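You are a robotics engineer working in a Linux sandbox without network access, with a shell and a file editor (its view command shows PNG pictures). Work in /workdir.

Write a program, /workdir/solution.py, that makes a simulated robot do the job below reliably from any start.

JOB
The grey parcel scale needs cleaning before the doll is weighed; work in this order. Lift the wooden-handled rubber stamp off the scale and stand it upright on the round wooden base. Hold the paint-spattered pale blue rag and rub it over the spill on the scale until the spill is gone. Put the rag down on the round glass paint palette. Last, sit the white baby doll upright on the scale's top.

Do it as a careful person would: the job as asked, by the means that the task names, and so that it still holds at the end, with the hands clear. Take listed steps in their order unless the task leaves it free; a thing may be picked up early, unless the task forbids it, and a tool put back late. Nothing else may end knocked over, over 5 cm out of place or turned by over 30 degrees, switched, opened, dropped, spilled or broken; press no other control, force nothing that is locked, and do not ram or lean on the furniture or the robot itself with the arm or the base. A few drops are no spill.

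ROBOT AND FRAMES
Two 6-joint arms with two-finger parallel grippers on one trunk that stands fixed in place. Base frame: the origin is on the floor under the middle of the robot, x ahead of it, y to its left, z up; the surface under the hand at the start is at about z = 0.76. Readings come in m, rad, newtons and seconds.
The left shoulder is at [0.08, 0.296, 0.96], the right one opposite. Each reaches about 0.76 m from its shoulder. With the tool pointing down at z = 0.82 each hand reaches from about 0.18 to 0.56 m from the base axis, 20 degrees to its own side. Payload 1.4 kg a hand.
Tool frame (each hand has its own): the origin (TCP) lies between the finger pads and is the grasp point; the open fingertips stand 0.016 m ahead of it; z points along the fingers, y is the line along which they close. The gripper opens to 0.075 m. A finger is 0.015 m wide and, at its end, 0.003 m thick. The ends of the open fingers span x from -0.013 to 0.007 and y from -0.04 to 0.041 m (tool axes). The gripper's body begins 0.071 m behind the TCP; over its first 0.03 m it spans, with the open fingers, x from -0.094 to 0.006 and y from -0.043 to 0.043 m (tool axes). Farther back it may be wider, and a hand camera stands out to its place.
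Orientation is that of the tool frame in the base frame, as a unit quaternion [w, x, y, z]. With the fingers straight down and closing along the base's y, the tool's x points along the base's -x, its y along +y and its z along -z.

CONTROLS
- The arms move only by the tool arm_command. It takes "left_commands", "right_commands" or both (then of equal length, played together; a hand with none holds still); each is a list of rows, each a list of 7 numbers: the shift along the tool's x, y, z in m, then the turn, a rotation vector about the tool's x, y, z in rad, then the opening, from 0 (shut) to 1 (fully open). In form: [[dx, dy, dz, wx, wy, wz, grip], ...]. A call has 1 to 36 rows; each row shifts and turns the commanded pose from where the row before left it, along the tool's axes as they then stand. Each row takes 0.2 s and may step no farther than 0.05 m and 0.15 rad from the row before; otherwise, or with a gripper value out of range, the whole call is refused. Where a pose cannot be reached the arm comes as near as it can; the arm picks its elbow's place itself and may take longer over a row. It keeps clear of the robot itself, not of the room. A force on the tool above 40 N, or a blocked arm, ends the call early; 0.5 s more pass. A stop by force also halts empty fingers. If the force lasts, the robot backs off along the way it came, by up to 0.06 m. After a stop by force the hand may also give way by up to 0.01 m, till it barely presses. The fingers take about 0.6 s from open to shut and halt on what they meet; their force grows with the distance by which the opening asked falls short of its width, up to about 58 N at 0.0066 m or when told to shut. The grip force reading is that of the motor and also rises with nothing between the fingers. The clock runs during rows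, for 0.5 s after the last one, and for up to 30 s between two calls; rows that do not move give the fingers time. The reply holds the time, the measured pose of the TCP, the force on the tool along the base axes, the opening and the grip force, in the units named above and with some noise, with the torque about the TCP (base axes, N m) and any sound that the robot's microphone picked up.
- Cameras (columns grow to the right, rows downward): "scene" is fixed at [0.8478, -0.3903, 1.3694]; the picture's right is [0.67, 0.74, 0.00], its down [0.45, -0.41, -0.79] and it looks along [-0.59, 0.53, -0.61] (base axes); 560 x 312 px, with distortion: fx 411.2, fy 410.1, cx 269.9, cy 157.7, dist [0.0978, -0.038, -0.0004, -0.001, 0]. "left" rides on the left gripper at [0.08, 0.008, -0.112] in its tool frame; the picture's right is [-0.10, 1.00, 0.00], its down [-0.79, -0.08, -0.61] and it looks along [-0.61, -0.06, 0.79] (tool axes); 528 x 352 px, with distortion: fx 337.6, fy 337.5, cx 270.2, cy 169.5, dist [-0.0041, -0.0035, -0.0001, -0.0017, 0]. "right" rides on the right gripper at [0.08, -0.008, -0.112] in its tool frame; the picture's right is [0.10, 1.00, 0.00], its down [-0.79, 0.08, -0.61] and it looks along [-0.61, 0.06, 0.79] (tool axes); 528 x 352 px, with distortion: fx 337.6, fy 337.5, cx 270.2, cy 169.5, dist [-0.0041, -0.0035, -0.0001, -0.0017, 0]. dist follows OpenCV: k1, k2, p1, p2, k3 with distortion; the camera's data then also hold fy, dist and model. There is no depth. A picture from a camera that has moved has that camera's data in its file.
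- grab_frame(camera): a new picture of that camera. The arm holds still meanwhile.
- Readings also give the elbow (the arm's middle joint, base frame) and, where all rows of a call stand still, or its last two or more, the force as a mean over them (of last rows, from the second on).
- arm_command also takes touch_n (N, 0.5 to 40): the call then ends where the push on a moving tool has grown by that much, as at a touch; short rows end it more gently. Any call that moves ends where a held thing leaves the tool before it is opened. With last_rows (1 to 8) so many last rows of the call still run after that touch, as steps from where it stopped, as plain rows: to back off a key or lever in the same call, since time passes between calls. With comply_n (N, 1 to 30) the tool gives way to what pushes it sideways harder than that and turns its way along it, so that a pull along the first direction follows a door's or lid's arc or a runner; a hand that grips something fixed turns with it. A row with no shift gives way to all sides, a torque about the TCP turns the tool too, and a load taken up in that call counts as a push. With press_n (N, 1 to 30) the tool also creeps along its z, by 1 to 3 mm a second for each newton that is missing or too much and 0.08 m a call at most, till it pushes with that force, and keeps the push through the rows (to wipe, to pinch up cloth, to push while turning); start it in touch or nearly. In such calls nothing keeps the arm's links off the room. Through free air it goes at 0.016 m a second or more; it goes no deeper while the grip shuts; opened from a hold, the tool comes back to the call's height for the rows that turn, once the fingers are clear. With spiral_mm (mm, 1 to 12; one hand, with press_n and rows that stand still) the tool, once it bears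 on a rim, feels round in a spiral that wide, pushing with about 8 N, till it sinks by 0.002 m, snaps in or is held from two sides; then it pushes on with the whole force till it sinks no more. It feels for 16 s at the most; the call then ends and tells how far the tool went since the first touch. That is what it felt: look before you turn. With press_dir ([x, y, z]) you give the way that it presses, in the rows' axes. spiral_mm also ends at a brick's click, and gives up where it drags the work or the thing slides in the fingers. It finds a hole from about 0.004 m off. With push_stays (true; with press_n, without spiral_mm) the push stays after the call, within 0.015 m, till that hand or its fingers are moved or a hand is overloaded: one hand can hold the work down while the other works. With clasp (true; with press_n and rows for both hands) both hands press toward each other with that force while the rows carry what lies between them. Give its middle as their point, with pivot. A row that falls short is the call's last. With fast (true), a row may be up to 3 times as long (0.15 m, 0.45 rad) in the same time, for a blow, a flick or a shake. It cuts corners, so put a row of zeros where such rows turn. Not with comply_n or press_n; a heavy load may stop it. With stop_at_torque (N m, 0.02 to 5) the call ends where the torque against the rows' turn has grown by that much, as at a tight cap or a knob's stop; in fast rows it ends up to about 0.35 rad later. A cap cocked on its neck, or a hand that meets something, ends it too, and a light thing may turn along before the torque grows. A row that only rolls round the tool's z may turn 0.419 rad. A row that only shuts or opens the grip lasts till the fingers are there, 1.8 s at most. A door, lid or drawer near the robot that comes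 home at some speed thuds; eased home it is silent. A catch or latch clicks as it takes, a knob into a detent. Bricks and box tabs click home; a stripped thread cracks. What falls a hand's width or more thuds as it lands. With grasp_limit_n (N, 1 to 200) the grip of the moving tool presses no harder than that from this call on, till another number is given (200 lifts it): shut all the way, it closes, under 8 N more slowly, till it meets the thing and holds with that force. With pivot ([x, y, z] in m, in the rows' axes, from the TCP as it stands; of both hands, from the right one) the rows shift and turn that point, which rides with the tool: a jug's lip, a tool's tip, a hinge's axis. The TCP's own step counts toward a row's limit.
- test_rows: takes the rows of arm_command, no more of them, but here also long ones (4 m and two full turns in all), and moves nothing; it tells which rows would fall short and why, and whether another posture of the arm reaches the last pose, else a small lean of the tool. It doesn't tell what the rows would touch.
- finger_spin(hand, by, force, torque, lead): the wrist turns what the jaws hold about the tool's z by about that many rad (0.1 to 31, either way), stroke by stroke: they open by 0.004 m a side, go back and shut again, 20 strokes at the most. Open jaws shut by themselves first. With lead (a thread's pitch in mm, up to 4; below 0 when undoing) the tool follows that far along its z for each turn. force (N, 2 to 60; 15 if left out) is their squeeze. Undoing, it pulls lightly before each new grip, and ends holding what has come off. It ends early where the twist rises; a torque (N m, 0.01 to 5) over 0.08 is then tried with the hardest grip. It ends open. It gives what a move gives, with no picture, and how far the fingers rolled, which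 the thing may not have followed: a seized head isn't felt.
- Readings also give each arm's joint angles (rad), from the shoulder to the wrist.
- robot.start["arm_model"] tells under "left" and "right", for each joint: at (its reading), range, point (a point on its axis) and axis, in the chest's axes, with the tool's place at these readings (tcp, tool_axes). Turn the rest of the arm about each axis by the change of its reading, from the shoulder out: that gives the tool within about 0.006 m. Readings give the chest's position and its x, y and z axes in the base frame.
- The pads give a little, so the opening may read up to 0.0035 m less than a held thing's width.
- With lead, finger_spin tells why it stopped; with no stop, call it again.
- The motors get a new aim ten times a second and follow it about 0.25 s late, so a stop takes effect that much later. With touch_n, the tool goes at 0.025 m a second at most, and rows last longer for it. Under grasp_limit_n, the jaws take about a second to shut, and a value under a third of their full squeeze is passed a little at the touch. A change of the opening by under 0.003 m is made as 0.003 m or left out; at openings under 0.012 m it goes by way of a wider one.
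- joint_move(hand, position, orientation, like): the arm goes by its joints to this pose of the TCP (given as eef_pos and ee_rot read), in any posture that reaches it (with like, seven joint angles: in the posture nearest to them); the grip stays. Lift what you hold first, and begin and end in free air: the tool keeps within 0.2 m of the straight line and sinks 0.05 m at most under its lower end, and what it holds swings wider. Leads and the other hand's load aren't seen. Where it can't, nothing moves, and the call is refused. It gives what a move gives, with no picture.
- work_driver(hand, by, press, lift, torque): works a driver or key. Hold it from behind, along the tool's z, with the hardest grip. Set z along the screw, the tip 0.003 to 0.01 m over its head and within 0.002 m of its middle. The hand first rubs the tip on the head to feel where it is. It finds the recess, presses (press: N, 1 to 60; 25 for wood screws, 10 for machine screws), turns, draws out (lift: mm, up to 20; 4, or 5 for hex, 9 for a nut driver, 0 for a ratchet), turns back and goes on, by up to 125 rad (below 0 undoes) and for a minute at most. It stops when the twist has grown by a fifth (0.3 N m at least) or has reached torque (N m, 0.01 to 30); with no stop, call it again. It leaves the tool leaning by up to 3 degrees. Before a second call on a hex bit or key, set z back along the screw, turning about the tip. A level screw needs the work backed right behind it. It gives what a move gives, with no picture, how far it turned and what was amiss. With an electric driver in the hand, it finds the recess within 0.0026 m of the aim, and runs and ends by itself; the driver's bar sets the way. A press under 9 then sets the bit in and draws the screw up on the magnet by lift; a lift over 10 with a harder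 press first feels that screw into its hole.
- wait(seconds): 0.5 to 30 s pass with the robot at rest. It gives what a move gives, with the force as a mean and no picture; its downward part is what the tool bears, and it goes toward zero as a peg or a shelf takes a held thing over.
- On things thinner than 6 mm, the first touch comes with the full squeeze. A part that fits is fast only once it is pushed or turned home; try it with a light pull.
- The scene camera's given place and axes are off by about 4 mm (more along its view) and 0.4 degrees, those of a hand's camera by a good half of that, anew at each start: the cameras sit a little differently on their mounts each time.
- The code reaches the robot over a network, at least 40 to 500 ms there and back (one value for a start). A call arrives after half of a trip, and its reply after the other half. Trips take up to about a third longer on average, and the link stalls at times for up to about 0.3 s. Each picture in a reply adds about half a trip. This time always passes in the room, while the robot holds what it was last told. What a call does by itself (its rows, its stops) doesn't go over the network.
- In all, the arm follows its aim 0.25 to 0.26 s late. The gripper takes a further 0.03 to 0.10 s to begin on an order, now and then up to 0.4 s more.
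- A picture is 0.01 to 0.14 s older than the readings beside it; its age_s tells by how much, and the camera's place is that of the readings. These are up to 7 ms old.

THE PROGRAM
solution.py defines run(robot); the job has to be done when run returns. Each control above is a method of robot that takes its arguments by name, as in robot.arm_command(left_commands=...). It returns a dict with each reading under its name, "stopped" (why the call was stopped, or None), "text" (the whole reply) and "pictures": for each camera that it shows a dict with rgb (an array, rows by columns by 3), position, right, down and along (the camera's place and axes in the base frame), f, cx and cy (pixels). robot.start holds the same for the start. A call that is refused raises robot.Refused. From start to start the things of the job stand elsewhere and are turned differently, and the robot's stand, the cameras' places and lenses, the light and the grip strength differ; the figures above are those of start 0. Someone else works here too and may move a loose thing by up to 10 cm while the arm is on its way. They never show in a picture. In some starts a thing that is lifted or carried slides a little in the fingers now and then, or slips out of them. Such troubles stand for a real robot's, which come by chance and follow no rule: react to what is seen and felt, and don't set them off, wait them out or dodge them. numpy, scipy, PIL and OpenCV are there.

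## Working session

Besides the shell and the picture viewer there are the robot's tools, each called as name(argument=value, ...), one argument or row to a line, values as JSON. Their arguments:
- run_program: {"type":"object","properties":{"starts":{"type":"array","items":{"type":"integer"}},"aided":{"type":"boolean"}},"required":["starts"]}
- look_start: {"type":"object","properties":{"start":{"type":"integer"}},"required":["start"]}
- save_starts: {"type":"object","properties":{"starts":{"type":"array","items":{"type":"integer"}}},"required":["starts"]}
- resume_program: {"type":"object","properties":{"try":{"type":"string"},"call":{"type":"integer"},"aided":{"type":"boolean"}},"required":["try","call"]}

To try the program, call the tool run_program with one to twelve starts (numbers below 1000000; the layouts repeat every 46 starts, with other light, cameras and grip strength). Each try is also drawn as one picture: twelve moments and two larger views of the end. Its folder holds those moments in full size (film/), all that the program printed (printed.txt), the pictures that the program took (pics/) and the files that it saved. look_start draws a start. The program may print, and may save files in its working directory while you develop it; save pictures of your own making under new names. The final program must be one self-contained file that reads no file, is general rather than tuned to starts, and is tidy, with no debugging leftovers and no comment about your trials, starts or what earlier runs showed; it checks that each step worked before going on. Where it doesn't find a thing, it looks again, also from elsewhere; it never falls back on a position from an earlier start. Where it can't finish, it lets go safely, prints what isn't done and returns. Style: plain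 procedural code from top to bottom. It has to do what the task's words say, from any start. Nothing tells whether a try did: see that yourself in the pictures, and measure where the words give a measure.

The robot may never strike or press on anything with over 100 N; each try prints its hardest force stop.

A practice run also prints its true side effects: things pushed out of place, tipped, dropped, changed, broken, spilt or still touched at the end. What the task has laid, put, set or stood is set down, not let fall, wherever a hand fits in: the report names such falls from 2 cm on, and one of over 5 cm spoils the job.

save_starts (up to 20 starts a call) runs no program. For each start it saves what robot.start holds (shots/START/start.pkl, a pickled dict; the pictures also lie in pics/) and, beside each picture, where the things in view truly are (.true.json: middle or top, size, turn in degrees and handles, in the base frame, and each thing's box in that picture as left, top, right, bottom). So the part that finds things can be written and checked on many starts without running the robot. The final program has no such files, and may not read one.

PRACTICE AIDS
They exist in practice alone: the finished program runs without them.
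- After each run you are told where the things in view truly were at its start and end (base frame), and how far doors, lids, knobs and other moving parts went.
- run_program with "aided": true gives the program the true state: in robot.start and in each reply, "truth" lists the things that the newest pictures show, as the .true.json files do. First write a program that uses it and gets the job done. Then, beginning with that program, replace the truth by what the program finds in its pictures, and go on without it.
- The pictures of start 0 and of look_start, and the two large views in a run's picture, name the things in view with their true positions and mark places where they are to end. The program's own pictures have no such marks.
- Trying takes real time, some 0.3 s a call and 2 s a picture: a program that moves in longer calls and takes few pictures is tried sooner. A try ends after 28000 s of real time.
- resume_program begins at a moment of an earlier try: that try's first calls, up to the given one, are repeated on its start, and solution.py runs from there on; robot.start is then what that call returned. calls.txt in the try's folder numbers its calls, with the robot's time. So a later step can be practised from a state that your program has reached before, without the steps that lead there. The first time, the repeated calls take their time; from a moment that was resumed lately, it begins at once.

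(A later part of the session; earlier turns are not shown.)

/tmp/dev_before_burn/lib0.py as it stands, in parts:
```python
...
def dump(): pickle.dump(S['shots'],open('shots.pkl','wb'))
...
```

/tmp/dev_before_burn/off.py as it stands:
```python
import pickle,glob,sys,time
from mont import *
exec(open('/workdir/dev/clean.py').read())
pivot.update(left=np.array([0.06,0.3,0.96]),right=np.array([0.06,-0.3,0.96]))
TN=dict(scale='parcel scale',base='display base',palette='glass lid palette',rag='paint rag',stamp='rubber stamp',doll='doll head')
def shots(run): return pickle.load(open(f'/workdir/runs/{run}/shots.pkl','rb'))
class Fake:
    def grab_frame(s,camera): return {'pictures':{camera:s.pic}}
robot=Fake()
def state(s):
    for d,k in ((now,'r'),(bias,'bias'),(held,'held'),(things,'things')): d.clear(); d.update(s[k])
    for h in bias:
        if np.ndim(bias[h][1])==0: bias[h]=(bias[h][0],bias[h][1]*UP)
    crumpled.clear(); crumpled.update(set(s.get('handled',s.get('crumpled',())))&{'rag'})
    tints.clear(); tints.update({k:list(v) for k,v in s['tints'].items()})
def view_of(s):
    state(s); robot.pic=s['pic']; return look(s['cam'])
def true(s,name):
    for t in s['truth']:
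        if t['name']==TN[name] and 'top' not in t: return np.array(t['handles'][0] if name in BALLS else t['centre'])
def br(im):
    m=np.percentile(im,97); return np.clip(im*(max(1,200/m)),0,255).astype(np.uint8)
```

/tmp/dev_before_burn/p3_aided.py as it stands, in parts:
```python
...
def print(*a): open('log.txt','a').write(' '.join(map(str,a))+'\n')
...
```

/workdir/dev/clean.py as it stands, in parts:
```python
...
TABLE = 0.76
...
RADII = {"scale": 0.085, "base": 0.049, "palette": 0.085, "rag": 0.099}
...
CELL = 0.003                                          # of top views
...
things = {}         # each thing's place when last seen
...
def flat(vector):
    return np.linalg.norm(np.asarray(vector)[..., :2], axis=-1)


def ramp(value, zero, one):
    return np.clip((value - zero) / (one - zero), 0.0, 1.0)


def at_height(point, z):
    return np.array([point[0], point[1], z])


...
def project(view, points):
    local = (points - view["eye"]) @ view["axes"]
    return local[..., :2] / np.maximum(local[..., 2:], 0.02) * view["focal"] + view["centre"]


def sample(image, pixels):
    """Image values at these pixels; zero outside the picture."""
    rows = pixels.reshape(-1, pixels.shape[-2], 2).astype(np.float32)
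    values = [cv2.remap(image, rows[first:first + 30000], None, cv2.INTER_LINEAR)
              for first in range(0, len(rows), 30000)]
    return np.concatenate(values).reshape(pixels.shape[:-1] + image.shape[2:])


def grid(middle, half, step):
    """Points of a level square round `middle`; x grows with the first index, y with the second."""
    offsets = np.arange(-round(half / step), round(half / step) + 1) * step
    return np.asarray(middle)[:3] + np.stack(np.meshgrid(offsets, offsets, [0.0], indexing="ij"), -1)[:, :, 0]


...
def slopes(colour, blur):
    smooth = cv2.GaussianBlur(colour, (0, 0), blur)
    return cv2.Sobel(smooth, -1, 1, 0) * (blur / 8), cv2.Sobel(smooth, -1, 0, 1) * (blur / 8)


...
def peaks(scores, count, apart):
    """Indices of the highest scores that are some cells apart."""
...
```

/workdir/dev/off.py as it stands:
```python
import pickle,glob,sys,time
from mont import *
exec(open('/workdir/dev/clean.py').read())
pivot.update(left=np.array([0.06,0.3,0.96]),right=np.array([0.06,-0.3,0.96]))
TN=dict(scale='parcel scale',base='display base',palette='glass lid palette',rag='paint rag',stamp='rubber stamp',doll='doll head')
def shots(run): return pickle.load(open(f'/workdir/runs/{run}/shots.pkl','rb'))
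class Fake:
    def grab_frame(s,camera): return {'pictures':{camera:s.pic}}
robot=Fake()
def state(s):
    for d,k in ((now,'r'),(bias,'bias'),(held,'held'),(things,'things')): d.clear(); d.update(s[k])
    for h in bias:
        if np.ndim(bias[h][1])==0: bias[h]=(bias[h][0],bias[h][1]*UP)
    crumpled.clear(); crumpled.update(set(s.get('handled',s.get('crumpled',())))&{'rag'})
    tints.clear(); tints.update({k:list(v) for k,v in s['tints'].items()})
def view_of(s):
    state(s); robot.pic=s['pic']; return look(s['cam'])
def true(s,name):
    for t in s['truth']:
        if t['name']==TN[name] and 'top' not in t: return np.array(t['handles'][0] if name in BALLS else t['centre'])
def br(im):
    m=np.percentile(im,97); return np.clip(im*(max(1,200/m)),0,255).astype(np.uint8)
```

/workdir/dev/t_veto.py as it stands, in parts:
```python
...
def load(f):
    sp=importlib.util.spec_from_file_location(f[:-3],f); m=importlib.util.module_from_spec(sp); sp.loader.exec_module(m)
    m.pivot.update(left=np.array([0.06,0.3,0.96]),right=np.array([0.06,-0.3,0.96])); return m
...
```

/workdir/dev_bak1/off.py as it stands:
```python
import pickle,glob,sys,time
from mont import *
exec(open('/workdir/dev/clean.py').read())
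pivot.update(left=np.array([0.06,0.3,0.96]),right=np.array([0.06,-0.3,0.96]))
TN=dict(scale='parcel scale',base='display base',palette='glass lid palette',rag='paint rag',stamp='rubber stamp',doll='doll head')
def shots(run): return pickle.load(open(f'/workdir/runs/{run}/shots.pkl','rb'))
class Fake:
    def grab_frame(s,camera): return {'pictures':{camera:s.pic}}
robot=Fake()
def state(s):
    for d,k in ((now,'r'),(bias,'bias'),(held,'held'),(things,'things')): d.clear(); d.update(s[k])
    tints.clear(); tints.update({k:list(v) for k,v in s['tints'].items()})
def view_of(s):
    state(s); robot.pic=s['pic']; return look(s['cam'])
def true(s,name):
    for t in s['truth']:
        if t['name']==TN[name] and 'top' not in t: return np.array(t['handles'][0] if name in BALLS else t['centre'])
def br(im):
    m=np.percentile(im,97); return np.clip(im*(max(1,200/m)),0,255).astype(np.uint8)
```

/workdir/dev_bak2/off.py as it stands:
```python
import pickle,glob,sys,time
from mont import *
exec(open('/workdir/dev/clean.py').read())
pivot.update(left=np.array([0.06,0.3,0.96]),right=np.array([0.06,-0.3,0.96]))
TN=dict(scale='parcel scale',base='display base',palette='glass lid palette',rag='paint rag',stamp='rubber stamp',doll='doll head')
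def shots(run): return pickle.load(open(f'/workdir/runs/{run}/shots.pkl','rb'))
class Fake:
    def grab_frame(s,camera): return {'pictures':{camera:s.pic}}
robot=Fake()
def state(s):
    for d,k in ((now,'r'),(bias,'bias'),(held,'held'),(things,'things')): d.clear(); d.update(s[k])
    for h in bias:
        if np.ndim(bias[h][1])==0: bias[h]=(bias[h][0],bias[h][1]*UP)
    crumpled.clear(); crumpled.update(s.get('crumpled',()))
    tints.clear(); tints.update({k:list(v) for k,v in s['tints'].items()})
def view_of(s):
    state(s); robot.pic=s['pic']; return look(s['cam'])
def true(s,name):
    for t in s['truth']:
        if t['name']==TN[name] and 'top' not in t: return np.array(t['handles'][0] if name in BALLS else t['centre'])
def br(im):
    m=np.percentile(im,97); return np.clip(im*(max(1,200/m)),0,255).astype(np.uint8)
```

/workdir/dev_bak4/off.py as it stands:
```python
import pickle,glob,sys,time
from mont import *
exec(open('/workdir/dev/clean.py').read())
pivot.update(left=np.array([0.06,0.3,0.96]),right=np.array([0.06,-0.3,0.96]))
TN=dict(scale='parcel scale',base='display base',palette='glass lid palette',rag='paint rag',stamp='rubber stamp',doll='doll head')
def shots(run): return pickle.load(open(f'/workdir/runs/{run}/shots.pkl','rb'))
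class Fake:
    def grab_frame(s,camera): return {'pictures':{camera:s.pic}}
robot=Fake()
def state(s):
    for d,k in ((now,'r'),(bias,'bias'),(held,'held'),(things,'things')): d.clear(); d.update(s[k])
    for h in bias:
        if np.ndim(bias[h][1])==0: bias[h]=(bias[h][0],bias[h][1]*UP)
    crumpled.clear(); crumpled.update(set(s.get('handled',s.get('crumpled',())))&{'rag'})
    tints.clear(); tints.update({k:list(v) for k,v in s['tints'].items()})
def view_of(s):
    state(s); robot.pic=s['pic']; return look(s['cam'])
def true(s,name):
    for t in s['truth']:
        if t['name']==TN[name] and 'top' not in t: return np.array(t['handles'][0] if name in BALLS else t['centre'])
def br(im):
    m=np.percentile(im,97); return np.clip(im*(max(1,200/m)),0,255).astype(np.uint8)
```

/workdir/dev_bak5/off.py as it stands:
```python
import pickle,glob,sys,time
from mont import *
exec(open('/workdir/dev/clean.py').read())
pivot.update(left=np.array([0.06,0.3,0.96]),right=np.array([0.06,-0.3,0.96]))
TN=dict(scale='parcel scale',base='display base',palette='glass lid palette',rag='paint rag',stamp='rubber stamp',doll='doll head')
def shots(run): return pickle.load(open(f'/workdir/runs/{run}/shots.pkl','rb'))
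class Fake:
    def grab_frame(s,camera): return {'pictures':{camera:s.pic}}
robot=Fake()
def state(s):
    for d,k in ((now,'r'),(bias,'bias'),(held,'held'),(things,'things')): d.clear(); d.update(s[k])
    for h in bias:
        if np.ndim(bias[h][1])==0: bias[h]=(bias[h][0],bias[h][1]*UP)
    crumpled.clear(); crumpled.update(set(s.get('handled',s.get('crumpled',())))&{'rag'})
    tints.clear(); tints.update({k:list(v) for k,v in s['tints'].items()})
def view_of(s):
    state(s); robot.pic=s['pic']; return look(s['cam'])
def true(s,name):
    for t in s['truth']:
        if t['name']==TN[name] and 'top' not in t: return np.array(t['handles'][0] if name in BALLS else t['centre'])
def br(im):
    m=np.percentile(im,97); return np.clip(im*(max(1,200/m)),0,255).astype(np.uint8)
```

View /workdir/dev/m1.png

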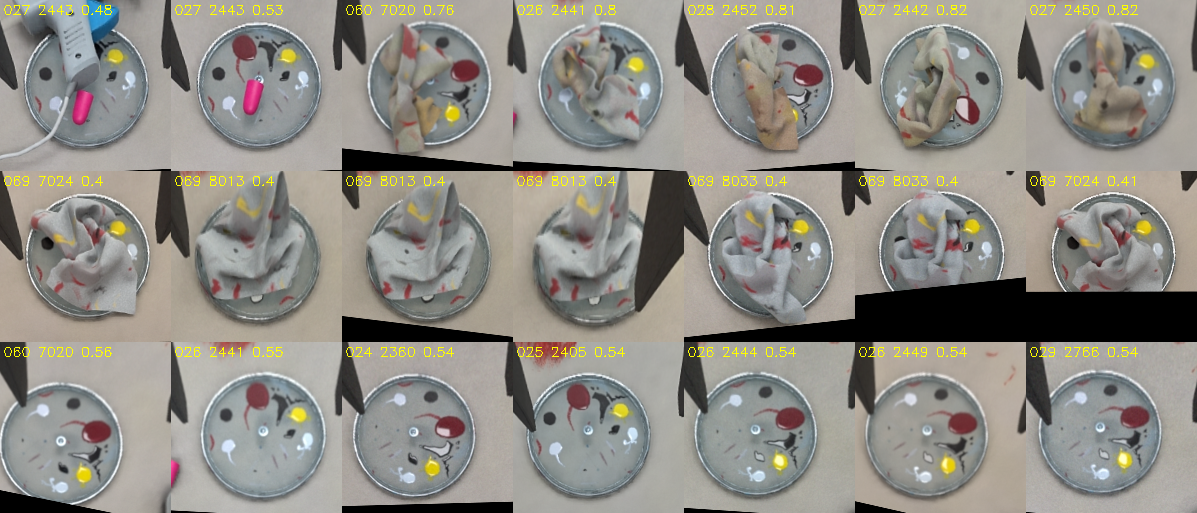

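```bash
cd /workdir/dev; cat > t_h6.py <<'E'
from off import *
D=pickle.load(open('pal3.pkl','rb')); X=[]
for run,i,k,s in D:
    if run=='027_start2443' and k=='laid': continue
    v=view_of(s); middle=things['palette']
    cells=grid(at_height(middle,TABLE+0.025),0.15,CELL); px=project(v,cells)
    colour=sample(cv2.blur(v['colour'],(3,3)),px); clear=(cv2.erode(sample(v['clear'],px),np.ones((5,5)))>0.9).astype(np.float32)
    T=true(s,'rag') if s['truth'] else None; P=true(s,'palette') if s['truth'] else None
    X.append((k,run,i,colour,clear,cells,middle.copy(),None if T is None or P is None else (T-P)[:2]))
pickle.dump(X,open('pal4.pkl','wb'))
E
python t_h6.py; cat > t_h7.py <<'E'
from off import *
X=pickle.load(open('pal4.pkl','rb'))
def score(colour,clear,cells,middle,mode):
    across,down=slopes(colour,0.8); g=np.sqrt((across**2+down**2).sum(2))
    on=flat(cells-middle[:3])<RADII['palette']+0.012
    folds=ramp(g,0.003,0.008)*clear
    if mode=='now':
        glass=cv2.morphologyEx((on&(colour[...,1]<-0.05)).astype(np.uint8),cv2.MORPH_CLOSE,np.ones((7,7))); folds*=1-0.6*glass
    elif mode[0]=='flat':
        _,thr,k,w=mode
        calm=(on&(g<thr)&(colour[...,1]<-0.05)).astype(np.uint8)
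        calm=cv2.morphologyEx(calm,cv2.MORPH_OPEN,np.ones((2,2)))
        glass=cv2.dilate(calm,cv2.getStructuringElement(cv2.MORPH_ELLIPSE,(k,k))); folds*=1-w*glass
    red=ramp(cv2.blur((colour[...,2]<-0.15)*clear,(35,35)),0,0.004)
    sc=cv2.GaussianBlur(folds,(0,0),9)/np.maximum(cv2.GaussianBlur(clear,(0,0),9),0.6)
    sc=sc*(0.7+0.3*red)-0.3*(flat(cells-middle[:3])/0.1)**2; b=peaks(sc,1,1)[0]
    return sc[b],cells[b][:2]-middle[:2]
for mode in ['now','none']+[('flat',t,k,w) for t in(0.003,0.0045,0.006) for k in(9,15,21) for w in (0.8,)]:
    R=[(x[0],*score(*x[3:7],mode),x[7]) for x in X]; o={k:np.array([r[1] for r in R if r[0]==k]) for k in('laid','clean','empty')}
    e=np.array([np.linalg.norm(r[2]-r[3]) for r in R if r[0]!='empty' and r[3] is not None])*1e3
    print(mode,'laid min',np.sort(o['laid'])[:3].round(2),'clean min',np.sort(o['clean'])[:3].round(2),'empty max',np.sort(o['empty'])[-3:].round(2),'err',np.percentile(e,[50,90,100]).round())
E
python t_h7.py
```

```text
now laid min [0.76 0.8  0.81] clean min [0.4 0.4 0.4] empty max [0.54 0.55 0.56] err [10. 50. 75.]
none laid min [0.95 0.97 0.98] clean min [0.98 0.98 0.98] empty max [0.96 0.97 0.97] err [13. 27. 57.]
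('flat', 0.003, 9, 0.8) laid min [0.95 0.97 0.98] clean min [0.97 0.97 0.98] empty max [0.96 0.97 0.97] err [13. 27. 57.]
('flat', 0.003, 15, 0.8) laid min [0.95 0.97 0.97] clean min [0.94 0.94 0.98] empty max [0.96 0.97 0.97] err [13. 27. 57.]
('flat', 0.003, 21, 0.8) laid min [0.95 0.95 0.97] clean min [0.91 0.91 0.98] empty max [0.96 0.97 0.97] err [13. 27. 57.]
('flat', 0.0045, 9, 0.8) laid min [0.94 0.95 0.95] clean min [0.95 0.96 0.98] empty max [0.96 0.96 0.97] err [13. 27. 52.]
('flat', 0.0045, 15, 0.8) laid min [0.91 0.92 0.93] clean min [0.9  0.92 0.98] empty max [0.96 0.96 0.97] err [13. 27. 56.]
('flat', 0.0045, 21, 0.8) laid min [0.87 0.88 0.91] clean min [0.84 0.86 0.98] empty max [0.96 0.96 0.97] err [14. 29. 67.]
('flat', 0.006, 9, 0.8) laid min [0.91 0.94 0.94] clean min [0.95 0.95 0.96] empty max [0.92 0.92 0.94] err [12. 30. 50.]
('flat', 0.006, 15, 0.8) laid min [0.87 0.9  0.91] clean min [0.9  0.91 0.95] empty max [0.89 0.89 0.91] err [14. 32. 59.]
('flat', 0.006, 21, 0.8) laid min [0.82 0.86 0.88] clean min [0.84 0.85 0.93] empty max [0.85 0.86 0.87] err [17. 35. 67.]
```

```bash
cd /workdir/dev; ls; cat build.sh; cat ed.py; grep -n "0.022\|def let_go\|def lay_rag\|def carry_over\|def set_down\|standing + 0.035" d_job.py
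```

```text
a_head.py
b_motion.py
b_pinch.py
bias.pkl
body.py
build.sh
c_vision.py
clean.py
d_job.py
data.py
ed.py
f_blind.py
f_drop2.py
f_dropdata.py
f_head.py
f_mv.py
f_rag.py
f_rel.py
f_res.py
f_res2.py
f_search.py
f_sw.py
f_top.py
f_top_d.py
f_top_s.py
f_tp.py
f_up.py
fall.pkl
false0.pkl
false1.pkl
feat.pkl
first0.pkl
first1.pkl
geo.py
gt.pkl
gt.py
gtall.py
head0.pkl
head1.pkl
heaps.pkl
kin.py
kin2.py
lib0.py
m1.png
m2.png
m3.png
mk_pinch.py
mk_scene.py
mont.py
mv0.pkl
mv1.pkl
o0.txt
o1.txt
off.py
oh.txt
old_clean.py
p1_motion.py
p2_vision.py
p3_aided.py
pal3.pkl
pal4.pkl
pick.py
q1_motion.py
sag.pkl
sagres.pkl
scene.pkl
show.py
stats.py
t_5001.py
t_alarm.py
t_alarm2.py
t_burn.py
t_cal.py
t_circ.py
t_close.py
t_col.py
t_cover.py
t_det.py
t_err.py
t_expo.py
t_fall.py
t_false.py
t_false2.py
t_feat.py
t_first.py
t_gr.py
t_h3.py
t_h4.py
t_h5.py
t_h6.py
t_h7.py
t_head.py
t_head2.py
t_heap.py
t_hp.py
t_hp2.py
t_hp3.py
t_kin2.py
t_lean.py
t_ly.py
t_ly2.py
t_moved.py
t_moved2.py
t_over.py
t_pal.py
t_pal2.py
t_place.py
t_plan.py
t_plan2.py
t_plan3.py
t_plan4.py
t_plan5.py
t_ragoff.py
t_sag.py
t_sag0.py
t_sag2.py
t_size.py
t_spill.py
t_up.py
t_up2.py
t_veto.py
t_vis.py
v_ball.py
v_clean.py
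v_end.py
v_false.py
v_fit.py
v_heap.py
v_lay.py
v_ly.py
veto0.pkl
veto1.pkl
x_blind.py
z_log.py
#!/bin/bash
cd /workdir/dev
cat a_head.py b_motion.py c_vision.py d_job.py > clean.py
if [ "$1" = clean ]; then cp clean.py ../solution.py; else
(cat clean.py; echo; echo "WRAP='calibrate find grasp plan_carry carry_over look_past_load set_down stands_on stand_on take_rag look_past_rag inspect_scale rub lay_rag lies_on_palette has_moved feel_down level_fingers raise_fallen plan_raising body_heading'.split()"; cat z_log.py; [ -n "$1" ] && cat $1) > ../solution.py; fi
python -m py_compile ../solution.py && wc -l clean.py
def sub(f,a,b):
    s=open(f).read(); assert s.count(a)==1,(f,a,s.count(a)); open(f,'w').write(s.replace(a,b))
def between(f,a,b,new):
    s=open(f).read(); i=s.index(a); j=s.index(b,i) if b else len(s); open(f,'w').write(s[:i]+new+s[j:])
A,B,C,D,Z='a_head.py','b_motion.py','c_vision.py','d_job.py','z_log.py'
130:def let_go(hand):
139:def set_down(hand):
143:    if point[2] > standing + 0.035 and not move(hand, at_height(point, standing + 0.025), step=0.015):
183:def carry_over(hand, target, lean, offset):
186:    height = TOPS["scale"] + 0.022 + STANDS[name]
434:def lay_rag(hand):
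```

```bash
cd /workdir/dev; cat d_job.py
```

```text
# ---------------------------------------------------------------- looking for things

def look_at(hand, point, aside=0.0, back=0.0):
    """A picture from above, with the point before the fingers or `aside` of them."""
    distance = flat(point[:3] - pivot[hand])
    angle = bearing(hand, point) + aside / max(distance, 0.25)
    reach = max(0.15, np.interp(distance, (0.22, 0.40, 0.65), (0.15, 0.32, 0.43)) - back)
    axes = attitude(angle, np.interp(distance, (0.14, 0.19, 0.40, 0.65), (-0.3, 0.0, 0.0, 0.33)))
    while reach < 0.25 and not feasible(hand, [(polar(hand, reach, angle, LOOK_HEIGHT), axes)]):
        reach += 0.025
    if hand not in held:
        grip[hand] = 1.0
    travel(hand, polar(hand, reach, angle, LOOK_HEIGHT), axes)
    return look(hand)


def confirm(name, hand):
    """Look at a thing's last place from several sides, and follow it if it has moved.  Returns the picture."""
    for _ in range(3):
        last = things[name]
        views = (look_at(hand, last, aside, back) for aside, back in VIEWPOINTS)
        view = next((view for view in views if spot(view, name)), None)
        if not view or flat(things[name] - last) < 0.04:
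            return view
    return None


def find(name, hand):
    """Get a close picture of a thing: at its last place, or else after a search over the table."""
    view = confirm(name, hand) if name in things else None
    side = np.sign(pivot[hand][1])
    places = [polar(hand, distance, side * angle, TABLE) for distance, angles in
              ((0.22, (0.4, -0.1, -0.55)), (0.34, (0.5, 0.0, -0.5, -0.95)), (0.52, (0.25, -0.2, -0.6, -1.0)))
              for angle in angles]
    start = things.get(name, polar(hand, 0.4, -0.4 * side, TABLE))[:3]
    for place in sorted(places, key=lambda place: flat(place - start)):
        if view:
            break
        if spot(look_at(hand, place), name, place, 0.27):
            view = confirm(name, hand)
    if not view:
        things.pop(name, None)
    return view


def calibrate(hand):
    """Learn from the scale's outline how far the hand is turned and shifted against its readings."""
    known = things.get("scale")
    view = find("scale", hand)
    if not view:
        return False
    (point, axes), place, swing = pose(hand), things["scale"], 0.0
    if known is None or flat(place - known) > 0.04:
        known = place
    elif np.cos(known[3] - place[3]) > np.cos(0.18):
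        swing = known[3] - place[3]
    things["scale"] = np.array([known[0], known[1], TOPS["scale"], place[3] + swing])
    spin = turn([0, 0, swing])
    bias[hand] = axes.T @ spin @ view["tipped"] @ axes, things["scale"][:3] - point - spin @ (place[:3] - point)
    return True


def has_moved(name):
    """Whether the scene camera sees that a thing has left its noted place, which then follows.

    With one end hidden by the arm, the scale's outline also fits turned or a little aside; that is no move."""
    last, limit = (overview[name], SHIFTS[name]) if name in overview else (things[name], 0.035)
    place = locate(look("scene"), name, last, needed=FAIR)
    if place is None or (name == "scale" and np.cos(place[3] - things[name][3]) < 0.8):
        return False
    overview[name], skew = place, things[name] - last
    if flat(place - last) < limit or flat(place - things[name]) < min(flat(skew), 0.03):
        return False
    things[name] = np.append((place + skew if flat(skew) < 0.03 else place)[:2], things[name][2:])
    return True


# ---------------------------------------------------------------- standing the stamp and the doll somewhere

def seat(target):
    """The point of a target that a thing is to stand on."""
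    return at_height(on_scale(PAN) if target == "scale" else things[target], TOPS[target])


def plan_carry(hand, name, target):
    """A lean and tool axes that suit both the grasp and the target, so that the thing stays upright."""
    ball, goal = things[name][:3], seat(target) + STANDS[name] * UP
    for margin, lean in itertools.product(MARGINS, LEANS):
        if choose_axes(hand, name, [goal, goal + 0.035 * UP], [lean], 0.06, [margin]) is not None:
            axes = choose_axes(hand, name, [ball, ball + 0.04 * UP], [lean], 0.09, [margin])
            if axes is not None:
                return lean, axes
    return None, None


def shortfall(name, axes):
    """How far short of a ball's middle the TCP stays, so that the open fingertips keep off the table."""
    lowest = abs(axes[2]) @ (0.01, 0.041, 0.016)
    return max(-0.002, (lowest + 0.005 - STANDS[name]) / -axes[2, 2])


def grasp(hand, name, axes, blind=0.0):
    """Steer the open fingers round the knob or head by the hand's camera, and shut them.

    Nearer than `blind`, where the hand's shadow may hide it, the camera needn't see it."""
    grip[hand] = 1.0
    last = (shortfall(name, axes), 0.0035 if name == kind(name) else 0.0055)
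    for back, tolerance in ((0.095, 0.02), (0.05, 0.006), last):
        short = axes @ (PAD_X, 0.0, back)
        for _ in range(3):
            aim = things[name][:3] - short
            if pose(hand)[0][2] > TRAVEL_HEIGHT - 0.012 and flat(aim - pose(hand)[0]) > 0.06:
                arrived = travel(hand, aim, axes)
            else:
                arrived = move(hand, aim, axes, step=0.015, within=0.8 * tolerance)
            seen = arrived and (spot(look(hand), name) or spot(look(hand), name))
            off = np.linalg.norm(things[name][:3] - short - pose(hand)[0])
            if not arrived or off > 0.035 or (back > blind and not seen):
                return False
            if off < tolerance:
                break
    set_grip(hand, 0.0, grasp_limit_n=30)
    if fills_grip(hand, name):
        held[hand] = name
    return hand in held


def let_go(hand):
    """Open the fingers and draw them back along their length."""
    held.pop(hand, None)
    set_grip(hand, 1.0)
    point, axes = pose(hand)
    if point[2] < 0.9:
        move(hand, point - 0.07 * axes[:, 2] + 0.005 * UP, step=0.02)


def set_down(hand):
    """Lower the held stamp or doll till it stands, and let go."""
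    name, point = held[hand], pose(hand)[0]
    standing = floor(point) + STANDS[name]
    if point[2] > standing + 0.035 and not move(hand, at_height(point, standing + 0.025), step=0.015):
        return
    feel_down(hand, TABLE + STANDS[name] - 0.02)
    if hand in held:
        things[name] = np.append(pose(hand)[0], 0.0)
        nudge(hand, 0.007 * UP)
        let_go(hand)


def carry_to(hand, point, axes, within=None):
    """Take the held thing to a pose, low over the table and round or over what is in its way."""
    name, (start, start_axes) = held[hand], pose(hand)
    outward = heading(bearing(hand, (start + point) / 2))
    routes = [path_through(hand, [(point, axes)], 0.02)]
    for shift in (0.05 * outward, -0.05 * outward, 0.1 * outward, -0.1 * outward, 0.12 * UP):
        routes.append(path_through(hand, [(start + shift, start_axes), (point + shift, axes), (point, axes)], 0.02))
    safest = sorted(routes, key=lambda route: sum(max(0.012 - room(hand, name, [p]), 0.0) for p in route))
    route = next((route for route in safest if feasible(hand, route[::len(route) // 12 + 1])), routes[0])
    if not play(hand, rows_through(hand, route)):
        return False
    return within is None or move(hand, point, axes, within=within)


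def look_past_load(hand, target, lean, height):
    """Find a target anew with the stamp or the doll in the hand, which hides the picture's middle."""
    name, goal = held[hand], seat(target)
    distance, angle = flat(goal - pivot[hand]), bearing(hand, goal)
    side = 1 if bearing(hand, pose(hand)[0]) > angle else -1
    for z, way, (back, aside) in itertools.product((height, 0.99), (side, -side), OUTLOOKS[name]):
        turned = angle + way * aside / distance
        stop = polar(hand, distance - back, turned, z), attitude(turned, lean)
        if suits(hand, name, [stop], 0.01):
            if not carry_to(hand, *stop):
                return False
            seen = spot(look(hand), target, beyond=0.045 if target in overview else 0.03)
            if has_moved(target) or seen:
                return True
    return False


def carry_over(hand, target, lean, offset):
    """Bring the held thing over its target.  `offset` is by how much the arm, so leaning, has to aim past."""
    name, point = held[hand], pose(hand)[0]
    height = TOPS["scale"] + 0.022 + STANDS[name]
    lifted = np.array([max(point[0], SLAB_FRONT + LOADS[name][-1][0] + 0.02), point[1], height])
    if not move(hand, lifted, step=0.012, within=0.005):
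        return False
    for _ in range(3):
        if not look_past_load(hand, target, lean, height):
            return False
        swing = bearing(hand, seat(target)) - bearing(hand, point)
        goal = at_height(seat(target) + turn([0, 0, swing]) @ offset, height)
        axes = choose_axes(hand, name, [goal, goal - 0.025 * UP], [lean], 0.04)
        if axes is None:
            axes = choose_axes(hand, name, [goal, goal - 0.025 * UP], [lean + 0.06, lean + 0.12], 0.04)
        if axes is None or not carry_to(hand, goal, axes, within=0.004):
            return False
        if not has_moved(target):
            return True
    return False


def stands_on(hand, name, target, tolerance):
    """Whether the hand's camera sees the knob or head at its standing height over the target's middle."""
    view = find(target, hand)
    return bool(view) and spot(view, name, seat(target), 0.06) and flat(things[name][:3] - seat(target)) < tolerance


def stand_on(hand, name, target, tolerance):
    """Stand the stamp or the doll upright on its target."""
    for tries in range(6):
        if not (find(target, hand) and find(name, hand)):
            return False
        seen = things[name][:3]
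        lean, axes = plan_carry(hand, name, target)
        if axes is None:
            return False
        if not grasp(hand, name, axes, blind=0.06 if tries > 1 else 0.0):
            let_go(hand)
            continue
        origin = pose(hand)
        offset = (origin[0] - seen) * (flat(origin[0] - seen) < 0.03)
        if not carry_over(hand, target, lean, offset) and hand in held:
            carry_to(hand, at_height(origin[0], pose(hand)[0][2]), origin[1], within=0.005)
        if hand in held:
            set_down(hand)
        if hand not in held and stands_on(hand, name, target, tolerance):
            return True
        if hand in held:
            return False
    return False


# ---------------------------------------------------------------- raising the stamp or the doll after a fall

def body_heading(hand, name):
    """The heading from a fallen thing's ball to its body, as seen from several sides."""
    ball, angles = things[FALLEN[name]][:3], np.arange(72) * np.pi / 36
    steps = np.linspace(1.2 * BALLS[name], 0.9 * STANDS[name], 12)
    rays = np.array([ball + np.outer(steps, heading(angle)) for angle in angles])
    signs, seen = sum(body_signs(look_at(hand, ball, aside, back), name, rays) for aside, back in VIEWPOINTS)
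    scores = (signs / (seen + 0.2)).mean(1)
    return angles[(np.exp(8 * np.cos(angles - angles[:, None])) @ scores).argmax()]


def plan_raising(hand, name, target, toward):
    """Tool axes to take a fallen thing's ball with, and a pose about a quarter turn on, in which it is upright.

    To keep clear of its neighbours, the hand may come askew to the thing's length, or tipped round it."""
    fallen = FALLEN[name]
    ball = things[fallen][:3]
    body = ball + 0.04 * heading(toward)
    goals = [place + STANDS[name] * UP for place in (seat(target), at_height(body, floor(body)))]
    choices = itertools.product(TIGHT_MARGINS, SWERVES, SWERVES, RAISINGS[name], (-1, 1))
    for margin, skew, tip, (lean, raised), way in choices:
        twist = (toward + (way > 0) * np.pi - bearing(hand, ball)) % (2 * np.pi) - np.pi
        square = attitude(bearing(hand, ball) + twist, way * lean)
        axes = turn(tip * heading(toward)) @ turn(skew * UP) @ square
        taking = [(point, axes) for point in (ball - 0.095 * axes[:, 2], ball, ball + 0.1 * UP)]
        if shortfall(fallen, axes) > 0.009 or not suits(hand, fallen, taking, margin):
            continue
        for goal, other in itertools.product(goals, sorted(np.linspace(-2.1, 2.1, 15), key=lambda t: abs(t - twist))):
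            upright = attitude(bearing(hand, goal) + other, way * raised) @ square.T @ turn(skew * UP) @ square
            over = goal + 0.05 * UP
            swing = path(hand, (at_height(ball, over[2]), axes), (over, upright))[::3]
            setting = [(point, upright) for point in (over, goal, goal - 0.07 * upright[:, 2])]
            if suits(hand, fallen, swing + setting, margin):
                return axes, over, upright
    return None


def raise_fallen(hand, name, target):
    """Take a fallen thing by its ball, turn it upright and set it down."""
    fallen = FALLEN[name]
    things.pop(name, None)
    plan = target in things and find(fallen, hand) and plan_raising(hand, name, target, body_heading(hand, name))
    if not plan:
        return False
    axes, over, upright = plan
    if not grasp(hand, fallen, axes):
        let_go(hand)
        return False
    if move(hand, at_height(pose(hand)[0], over[2]), step=0.012):
        carry_to(hand, over, upright, within=0.005)
    if hand not in held:
        return False
    held[hand], things[name] = name, things.pop(fallen)
    set_down(hand)
    point = pose(hand)[0]
    return hand not in held and move(hand, at_height(point, LOOK_HEIGHT), attitude(bearing(hand, point), 0.3))


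def put_upright(name, target, tolerance):
    """Put the stamp or the doll upright on its target.  If it falls over, raise it with whichever hand can."""
    if park("left") and stand_on("right", name, target, tolerance):
        return True
    for hand, other in 2 * [("right", "left"), ("left", "right")]:
        if not held and park(other) and raise_fallen(hand, name, target) and park("left"):
            if stands_on("right", name, target, tolerance) or stand_on("right", name, target, tolerance):
                return True
    return False


# ---------------------------------------------------------------- the rag

def find_heap(hand):
    """Look for the crumpled rag where the fingers left it, from several sides if need be."""
    for aside, back in VIEWPOINTS:
        view = look_at(hand, things["rag"], aside, back)
        heap = locate_heap(view, things["rag"])
        if heap is not None:
            things["rag"] = heap
            return view
    return None


def take_rag(hand):
    """Pinch the rag at its middle and lift it."""
    for _ in range(5):
        lies_flat = "rag" not in crumpled or not find_heap(hand)
        if lies_flat and not find("rag", hand):
            return False
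        rag = things["rag"]
        surface = floor(rag[:3])
        axes = choose_axes(hand, "rag", [at_height(rag, surface + 0.015), at_height(rag, 0.92)])
        if axes is None:
            return False
        grip[hand] = 0.8
        travel(hand, at_height(rag, surface + 0.1), axes)
        if lies_flat and not (spot(look(hand), "rag") and flat(things["rag"] - rag) < 0.03):
            continue
        above = at_height(things["rag"], surface + (0.04 if lies_flat else 0.055))
        if not move(hand, above, axes, within=0.005) or (lies_flat and has_moved("rag")):
            continue
        feel_down(hand, surface - 0.01, force=14 if lies_flat else 10)
        level_fingers(hand)
        set_grip(hand, 0.0, grasp_limit_n=200)
        crumpled.add("rag")
        if fills_grip(hand, "rag"):
            held[hand] = "rag"
            move(hand, at_height(pose(hand)[0], TRAVEL_HEIGHT), within=0.012)
        if hand in held:
            return True
        let_go(hand)
    return False


def look_past_rag(hand, target):
    """Find a target anew with the rag in the hand, which hides the picture's middle."""
    for aside, back in ((0.16, 0.05), (-0.16, 0.05), (0.24, 0.1), (0.05, 0.2)):
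        view = look_at(hand, things[target], aside, back)
        if hand not in held:
            return False
        if spot(view, target, beyond=0.025):
            return True
    return False


def inspect_scale(hand):
    """The stained points of the scale's top, or None.  Two pictures, as glare hides a part in each."""
    view = find("scale", hand)
    if not view:
        return None
    points = [stains(view)]
    view = look_at(hand, on_scale(PAN), back=0.1)
    if spot(view, "scale"):
        points.append(stains(view))
    park(hand)
    return np.vstack(points)


def strokes(points, along, margin):
    """Turning points of a zigzag over these points of the scale's top; `along` is 0 or 1, for x or y."""
    points = np.clip(points, PAN - RUB_HALF, PAN + RUB_HALF)
    across = points[:, 1 - along]
    low, high = np.clip([across.min() - margin, across.max() + margin], *(PAN[1 - along] + (-RUB_HALF, RUB_HALF)))
    corners = []
    for count, line in enumerate(np.linspace(low, high, int((high - low) / 0.012) + 2)):
        near = points[abs(across - line) <= abs(across - line).min() + 0.012, along]
        half = max(np.ptp(near) / 2 + 0.012, 0.04) * (-1) ** count
        for end in (near.min() + near.max()) / 2 + np.array([half, -half]):
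            corners.append((line, end, 0.0) if along else (end, line, 0.0))
    return np.clip(corners, PAN - RUB_HALF, PAN + RUB_HALF)


def rub(hand, zigzag):
    """Rub the held rag over the scale's top, from one of these points to the next.  Returns whether it did."""
    if not look_past_rag(hand, "scale"):
        return False
    corners = on_scale(zigzag)
    for name in BALLS.keys() & things.keys():
        away = (corners - things[name][:3]) * (1, 1, 0)
        corners += away * np.maximum((BALLS[name] + 0.072) / flat(away) - 1, 0.0)[:, None]
    middle = corners.mean(0)
    axes = choose_axes(hand, "rag", [middle + 0.15 * UP, *(corners + 0.015 * UP)])
    if axes is None or not travel(hand, middle + 0.045 * UP, axes, within=0.005) or has_moved("scale"):
        return False
    if not feel_down(hand, TOPS["scale"], force=4):
        return False
    height = pose(hand)[0][2]
    poses = path_through(hand, [(at_height(point, height), axes) for point in [*corners, middle]], 0.015)
    return play(hand, rows_through(hand, poses), press_n=3, press_dir=[float(v) for v in -read_pose(hand)[1][2]])


def wipe_scale(hand, other):
    """Rub the spill with the rag in one hand, till the other hand's camera sees none of it."""
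    if not take_rag(hand):
        return False
    waiting, rubs = pose(hand), 0               # over the rag's old place, where the table is free
    for _ in range(12):
        if hand not in held and not take_rag(hand):
            return False
        if not travel(hand, *waiting):
            continue
        points = inspect_scale(other)
        if points is None:
            return False
        specks = 0 if rubs < 3 else 8 if rubs < 6 else 80      # what outlasts many rubs is noise in the picture
        if rubs and len(points) <= specks:
            return True
        points = points if len(points) else grid(PAN, 0.04, 0.04).reshape(-1, 3)
        rubs += rub(hand, strokes(points, 1 - rubs % 2, 0.02 if rubs else 0.006))
    return False


def lies_on_palette(hand):
    """Whether the hand's camera sees the rag on the palette's middle."""
    view = find_heap(hand)
    return bool(view) and spot(view, "palette", needed=FAIR) and flat(things["rag"] - things["palette"]) < 0.05


def lay_rag(hand):
    """Lower the rag onto the palette and let go of it."""
    for _ in range(5):
        if hand not in held and not take_rag(hand):
            return False
        if not look_past_rag(hand, "palette"):
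            continue
        palette = things["palette"][:3]
        axes = choose_axes(hand, "rag", [palette + 0.03 * UP, palette + 0.15 * UP])
        if axes is None:
            return False
        if not travel(hand, palette + 0.14 * UP, axes, within=0.005) or has_moved("palette"):
            continue
        if move(hand, palette + 0.035 * UP, axes, step=0.015, within=0.005):
            things["rag"] = np.append(palette, 0.0)
            let_go(hand)
            if lies_on_palette(hand):
                return True
    return False


# ---------------------------------------------------------------- the job

def prepare():
    """Take a first look over the table and calibrate both hands."""
    for hand in HANDS:
        park(hand)
    view = look("scene")
    for name in ("scale", "base", "palette", "rag", "doll"):
        spot(view, name, np.array([0.42, 0.05, TABLE]), 0.42)
    overview.update(things)
    if not (calibrate("left") and find("palette", "left") and park("left") and calibrate("right")):
        return False
    things["stamp"] = np.append(on_scale(PAN) + STANDS["stamp"] * UP, 0.0)
    return bool(find("doll", "right"))


def clear_hand(hand):
    """Put down what the hand still holds, and take it away."""
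    if held.get(hand) == "rag":
        point = pose(hand)[0]
        move(hand, at_height(point, floor(point) + 0.04), step=0.02)
        let_go(hand)
    elif hand in held:
        set_down(hand)
    return park(hand)


def attempt(step, *arguments):
    """Whether a step works; it doesn't if the robot refuses one of its calls."""
    try:
        return step(*arguments)
    except robot.Refused as refusal:
        print("The robot refused a call:", refusal)
        return False


def run(the_robot):
    global robot
    robot = the_robot
    for record in (now, held, bias, tints, things, overview, crumpled):
        record.clear()
    now.update(robot.start)
    for hand in HANDS:
        grip[hand] = 1.0
        pivot[hand] = at_height(robot.start["arm_model"][hand]["point"][0], now["chest position"][2])

    steps = [("find the things", prepare),
             ("stand the stamp on the wooden base", lambda: put_upright("stamp", "base", 0.025)),
             ("wipe the spill off the scale", lambda: park("right") and wipe_scale("left", "right")),
             ("put the rag on the palette", lambda: lay_rag("left")),
             ("sit the doll on the scale", lambda: put_upright("doll", "scale", 0.035))]
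    while steps and attempt(steps[0][1]):
        print("Done:", steps.pop(0)[0])
    for task, _ in steps:
        print("Not done:", task)
    for hand in HANDS:
        attempt(clear_hand, hand)
```

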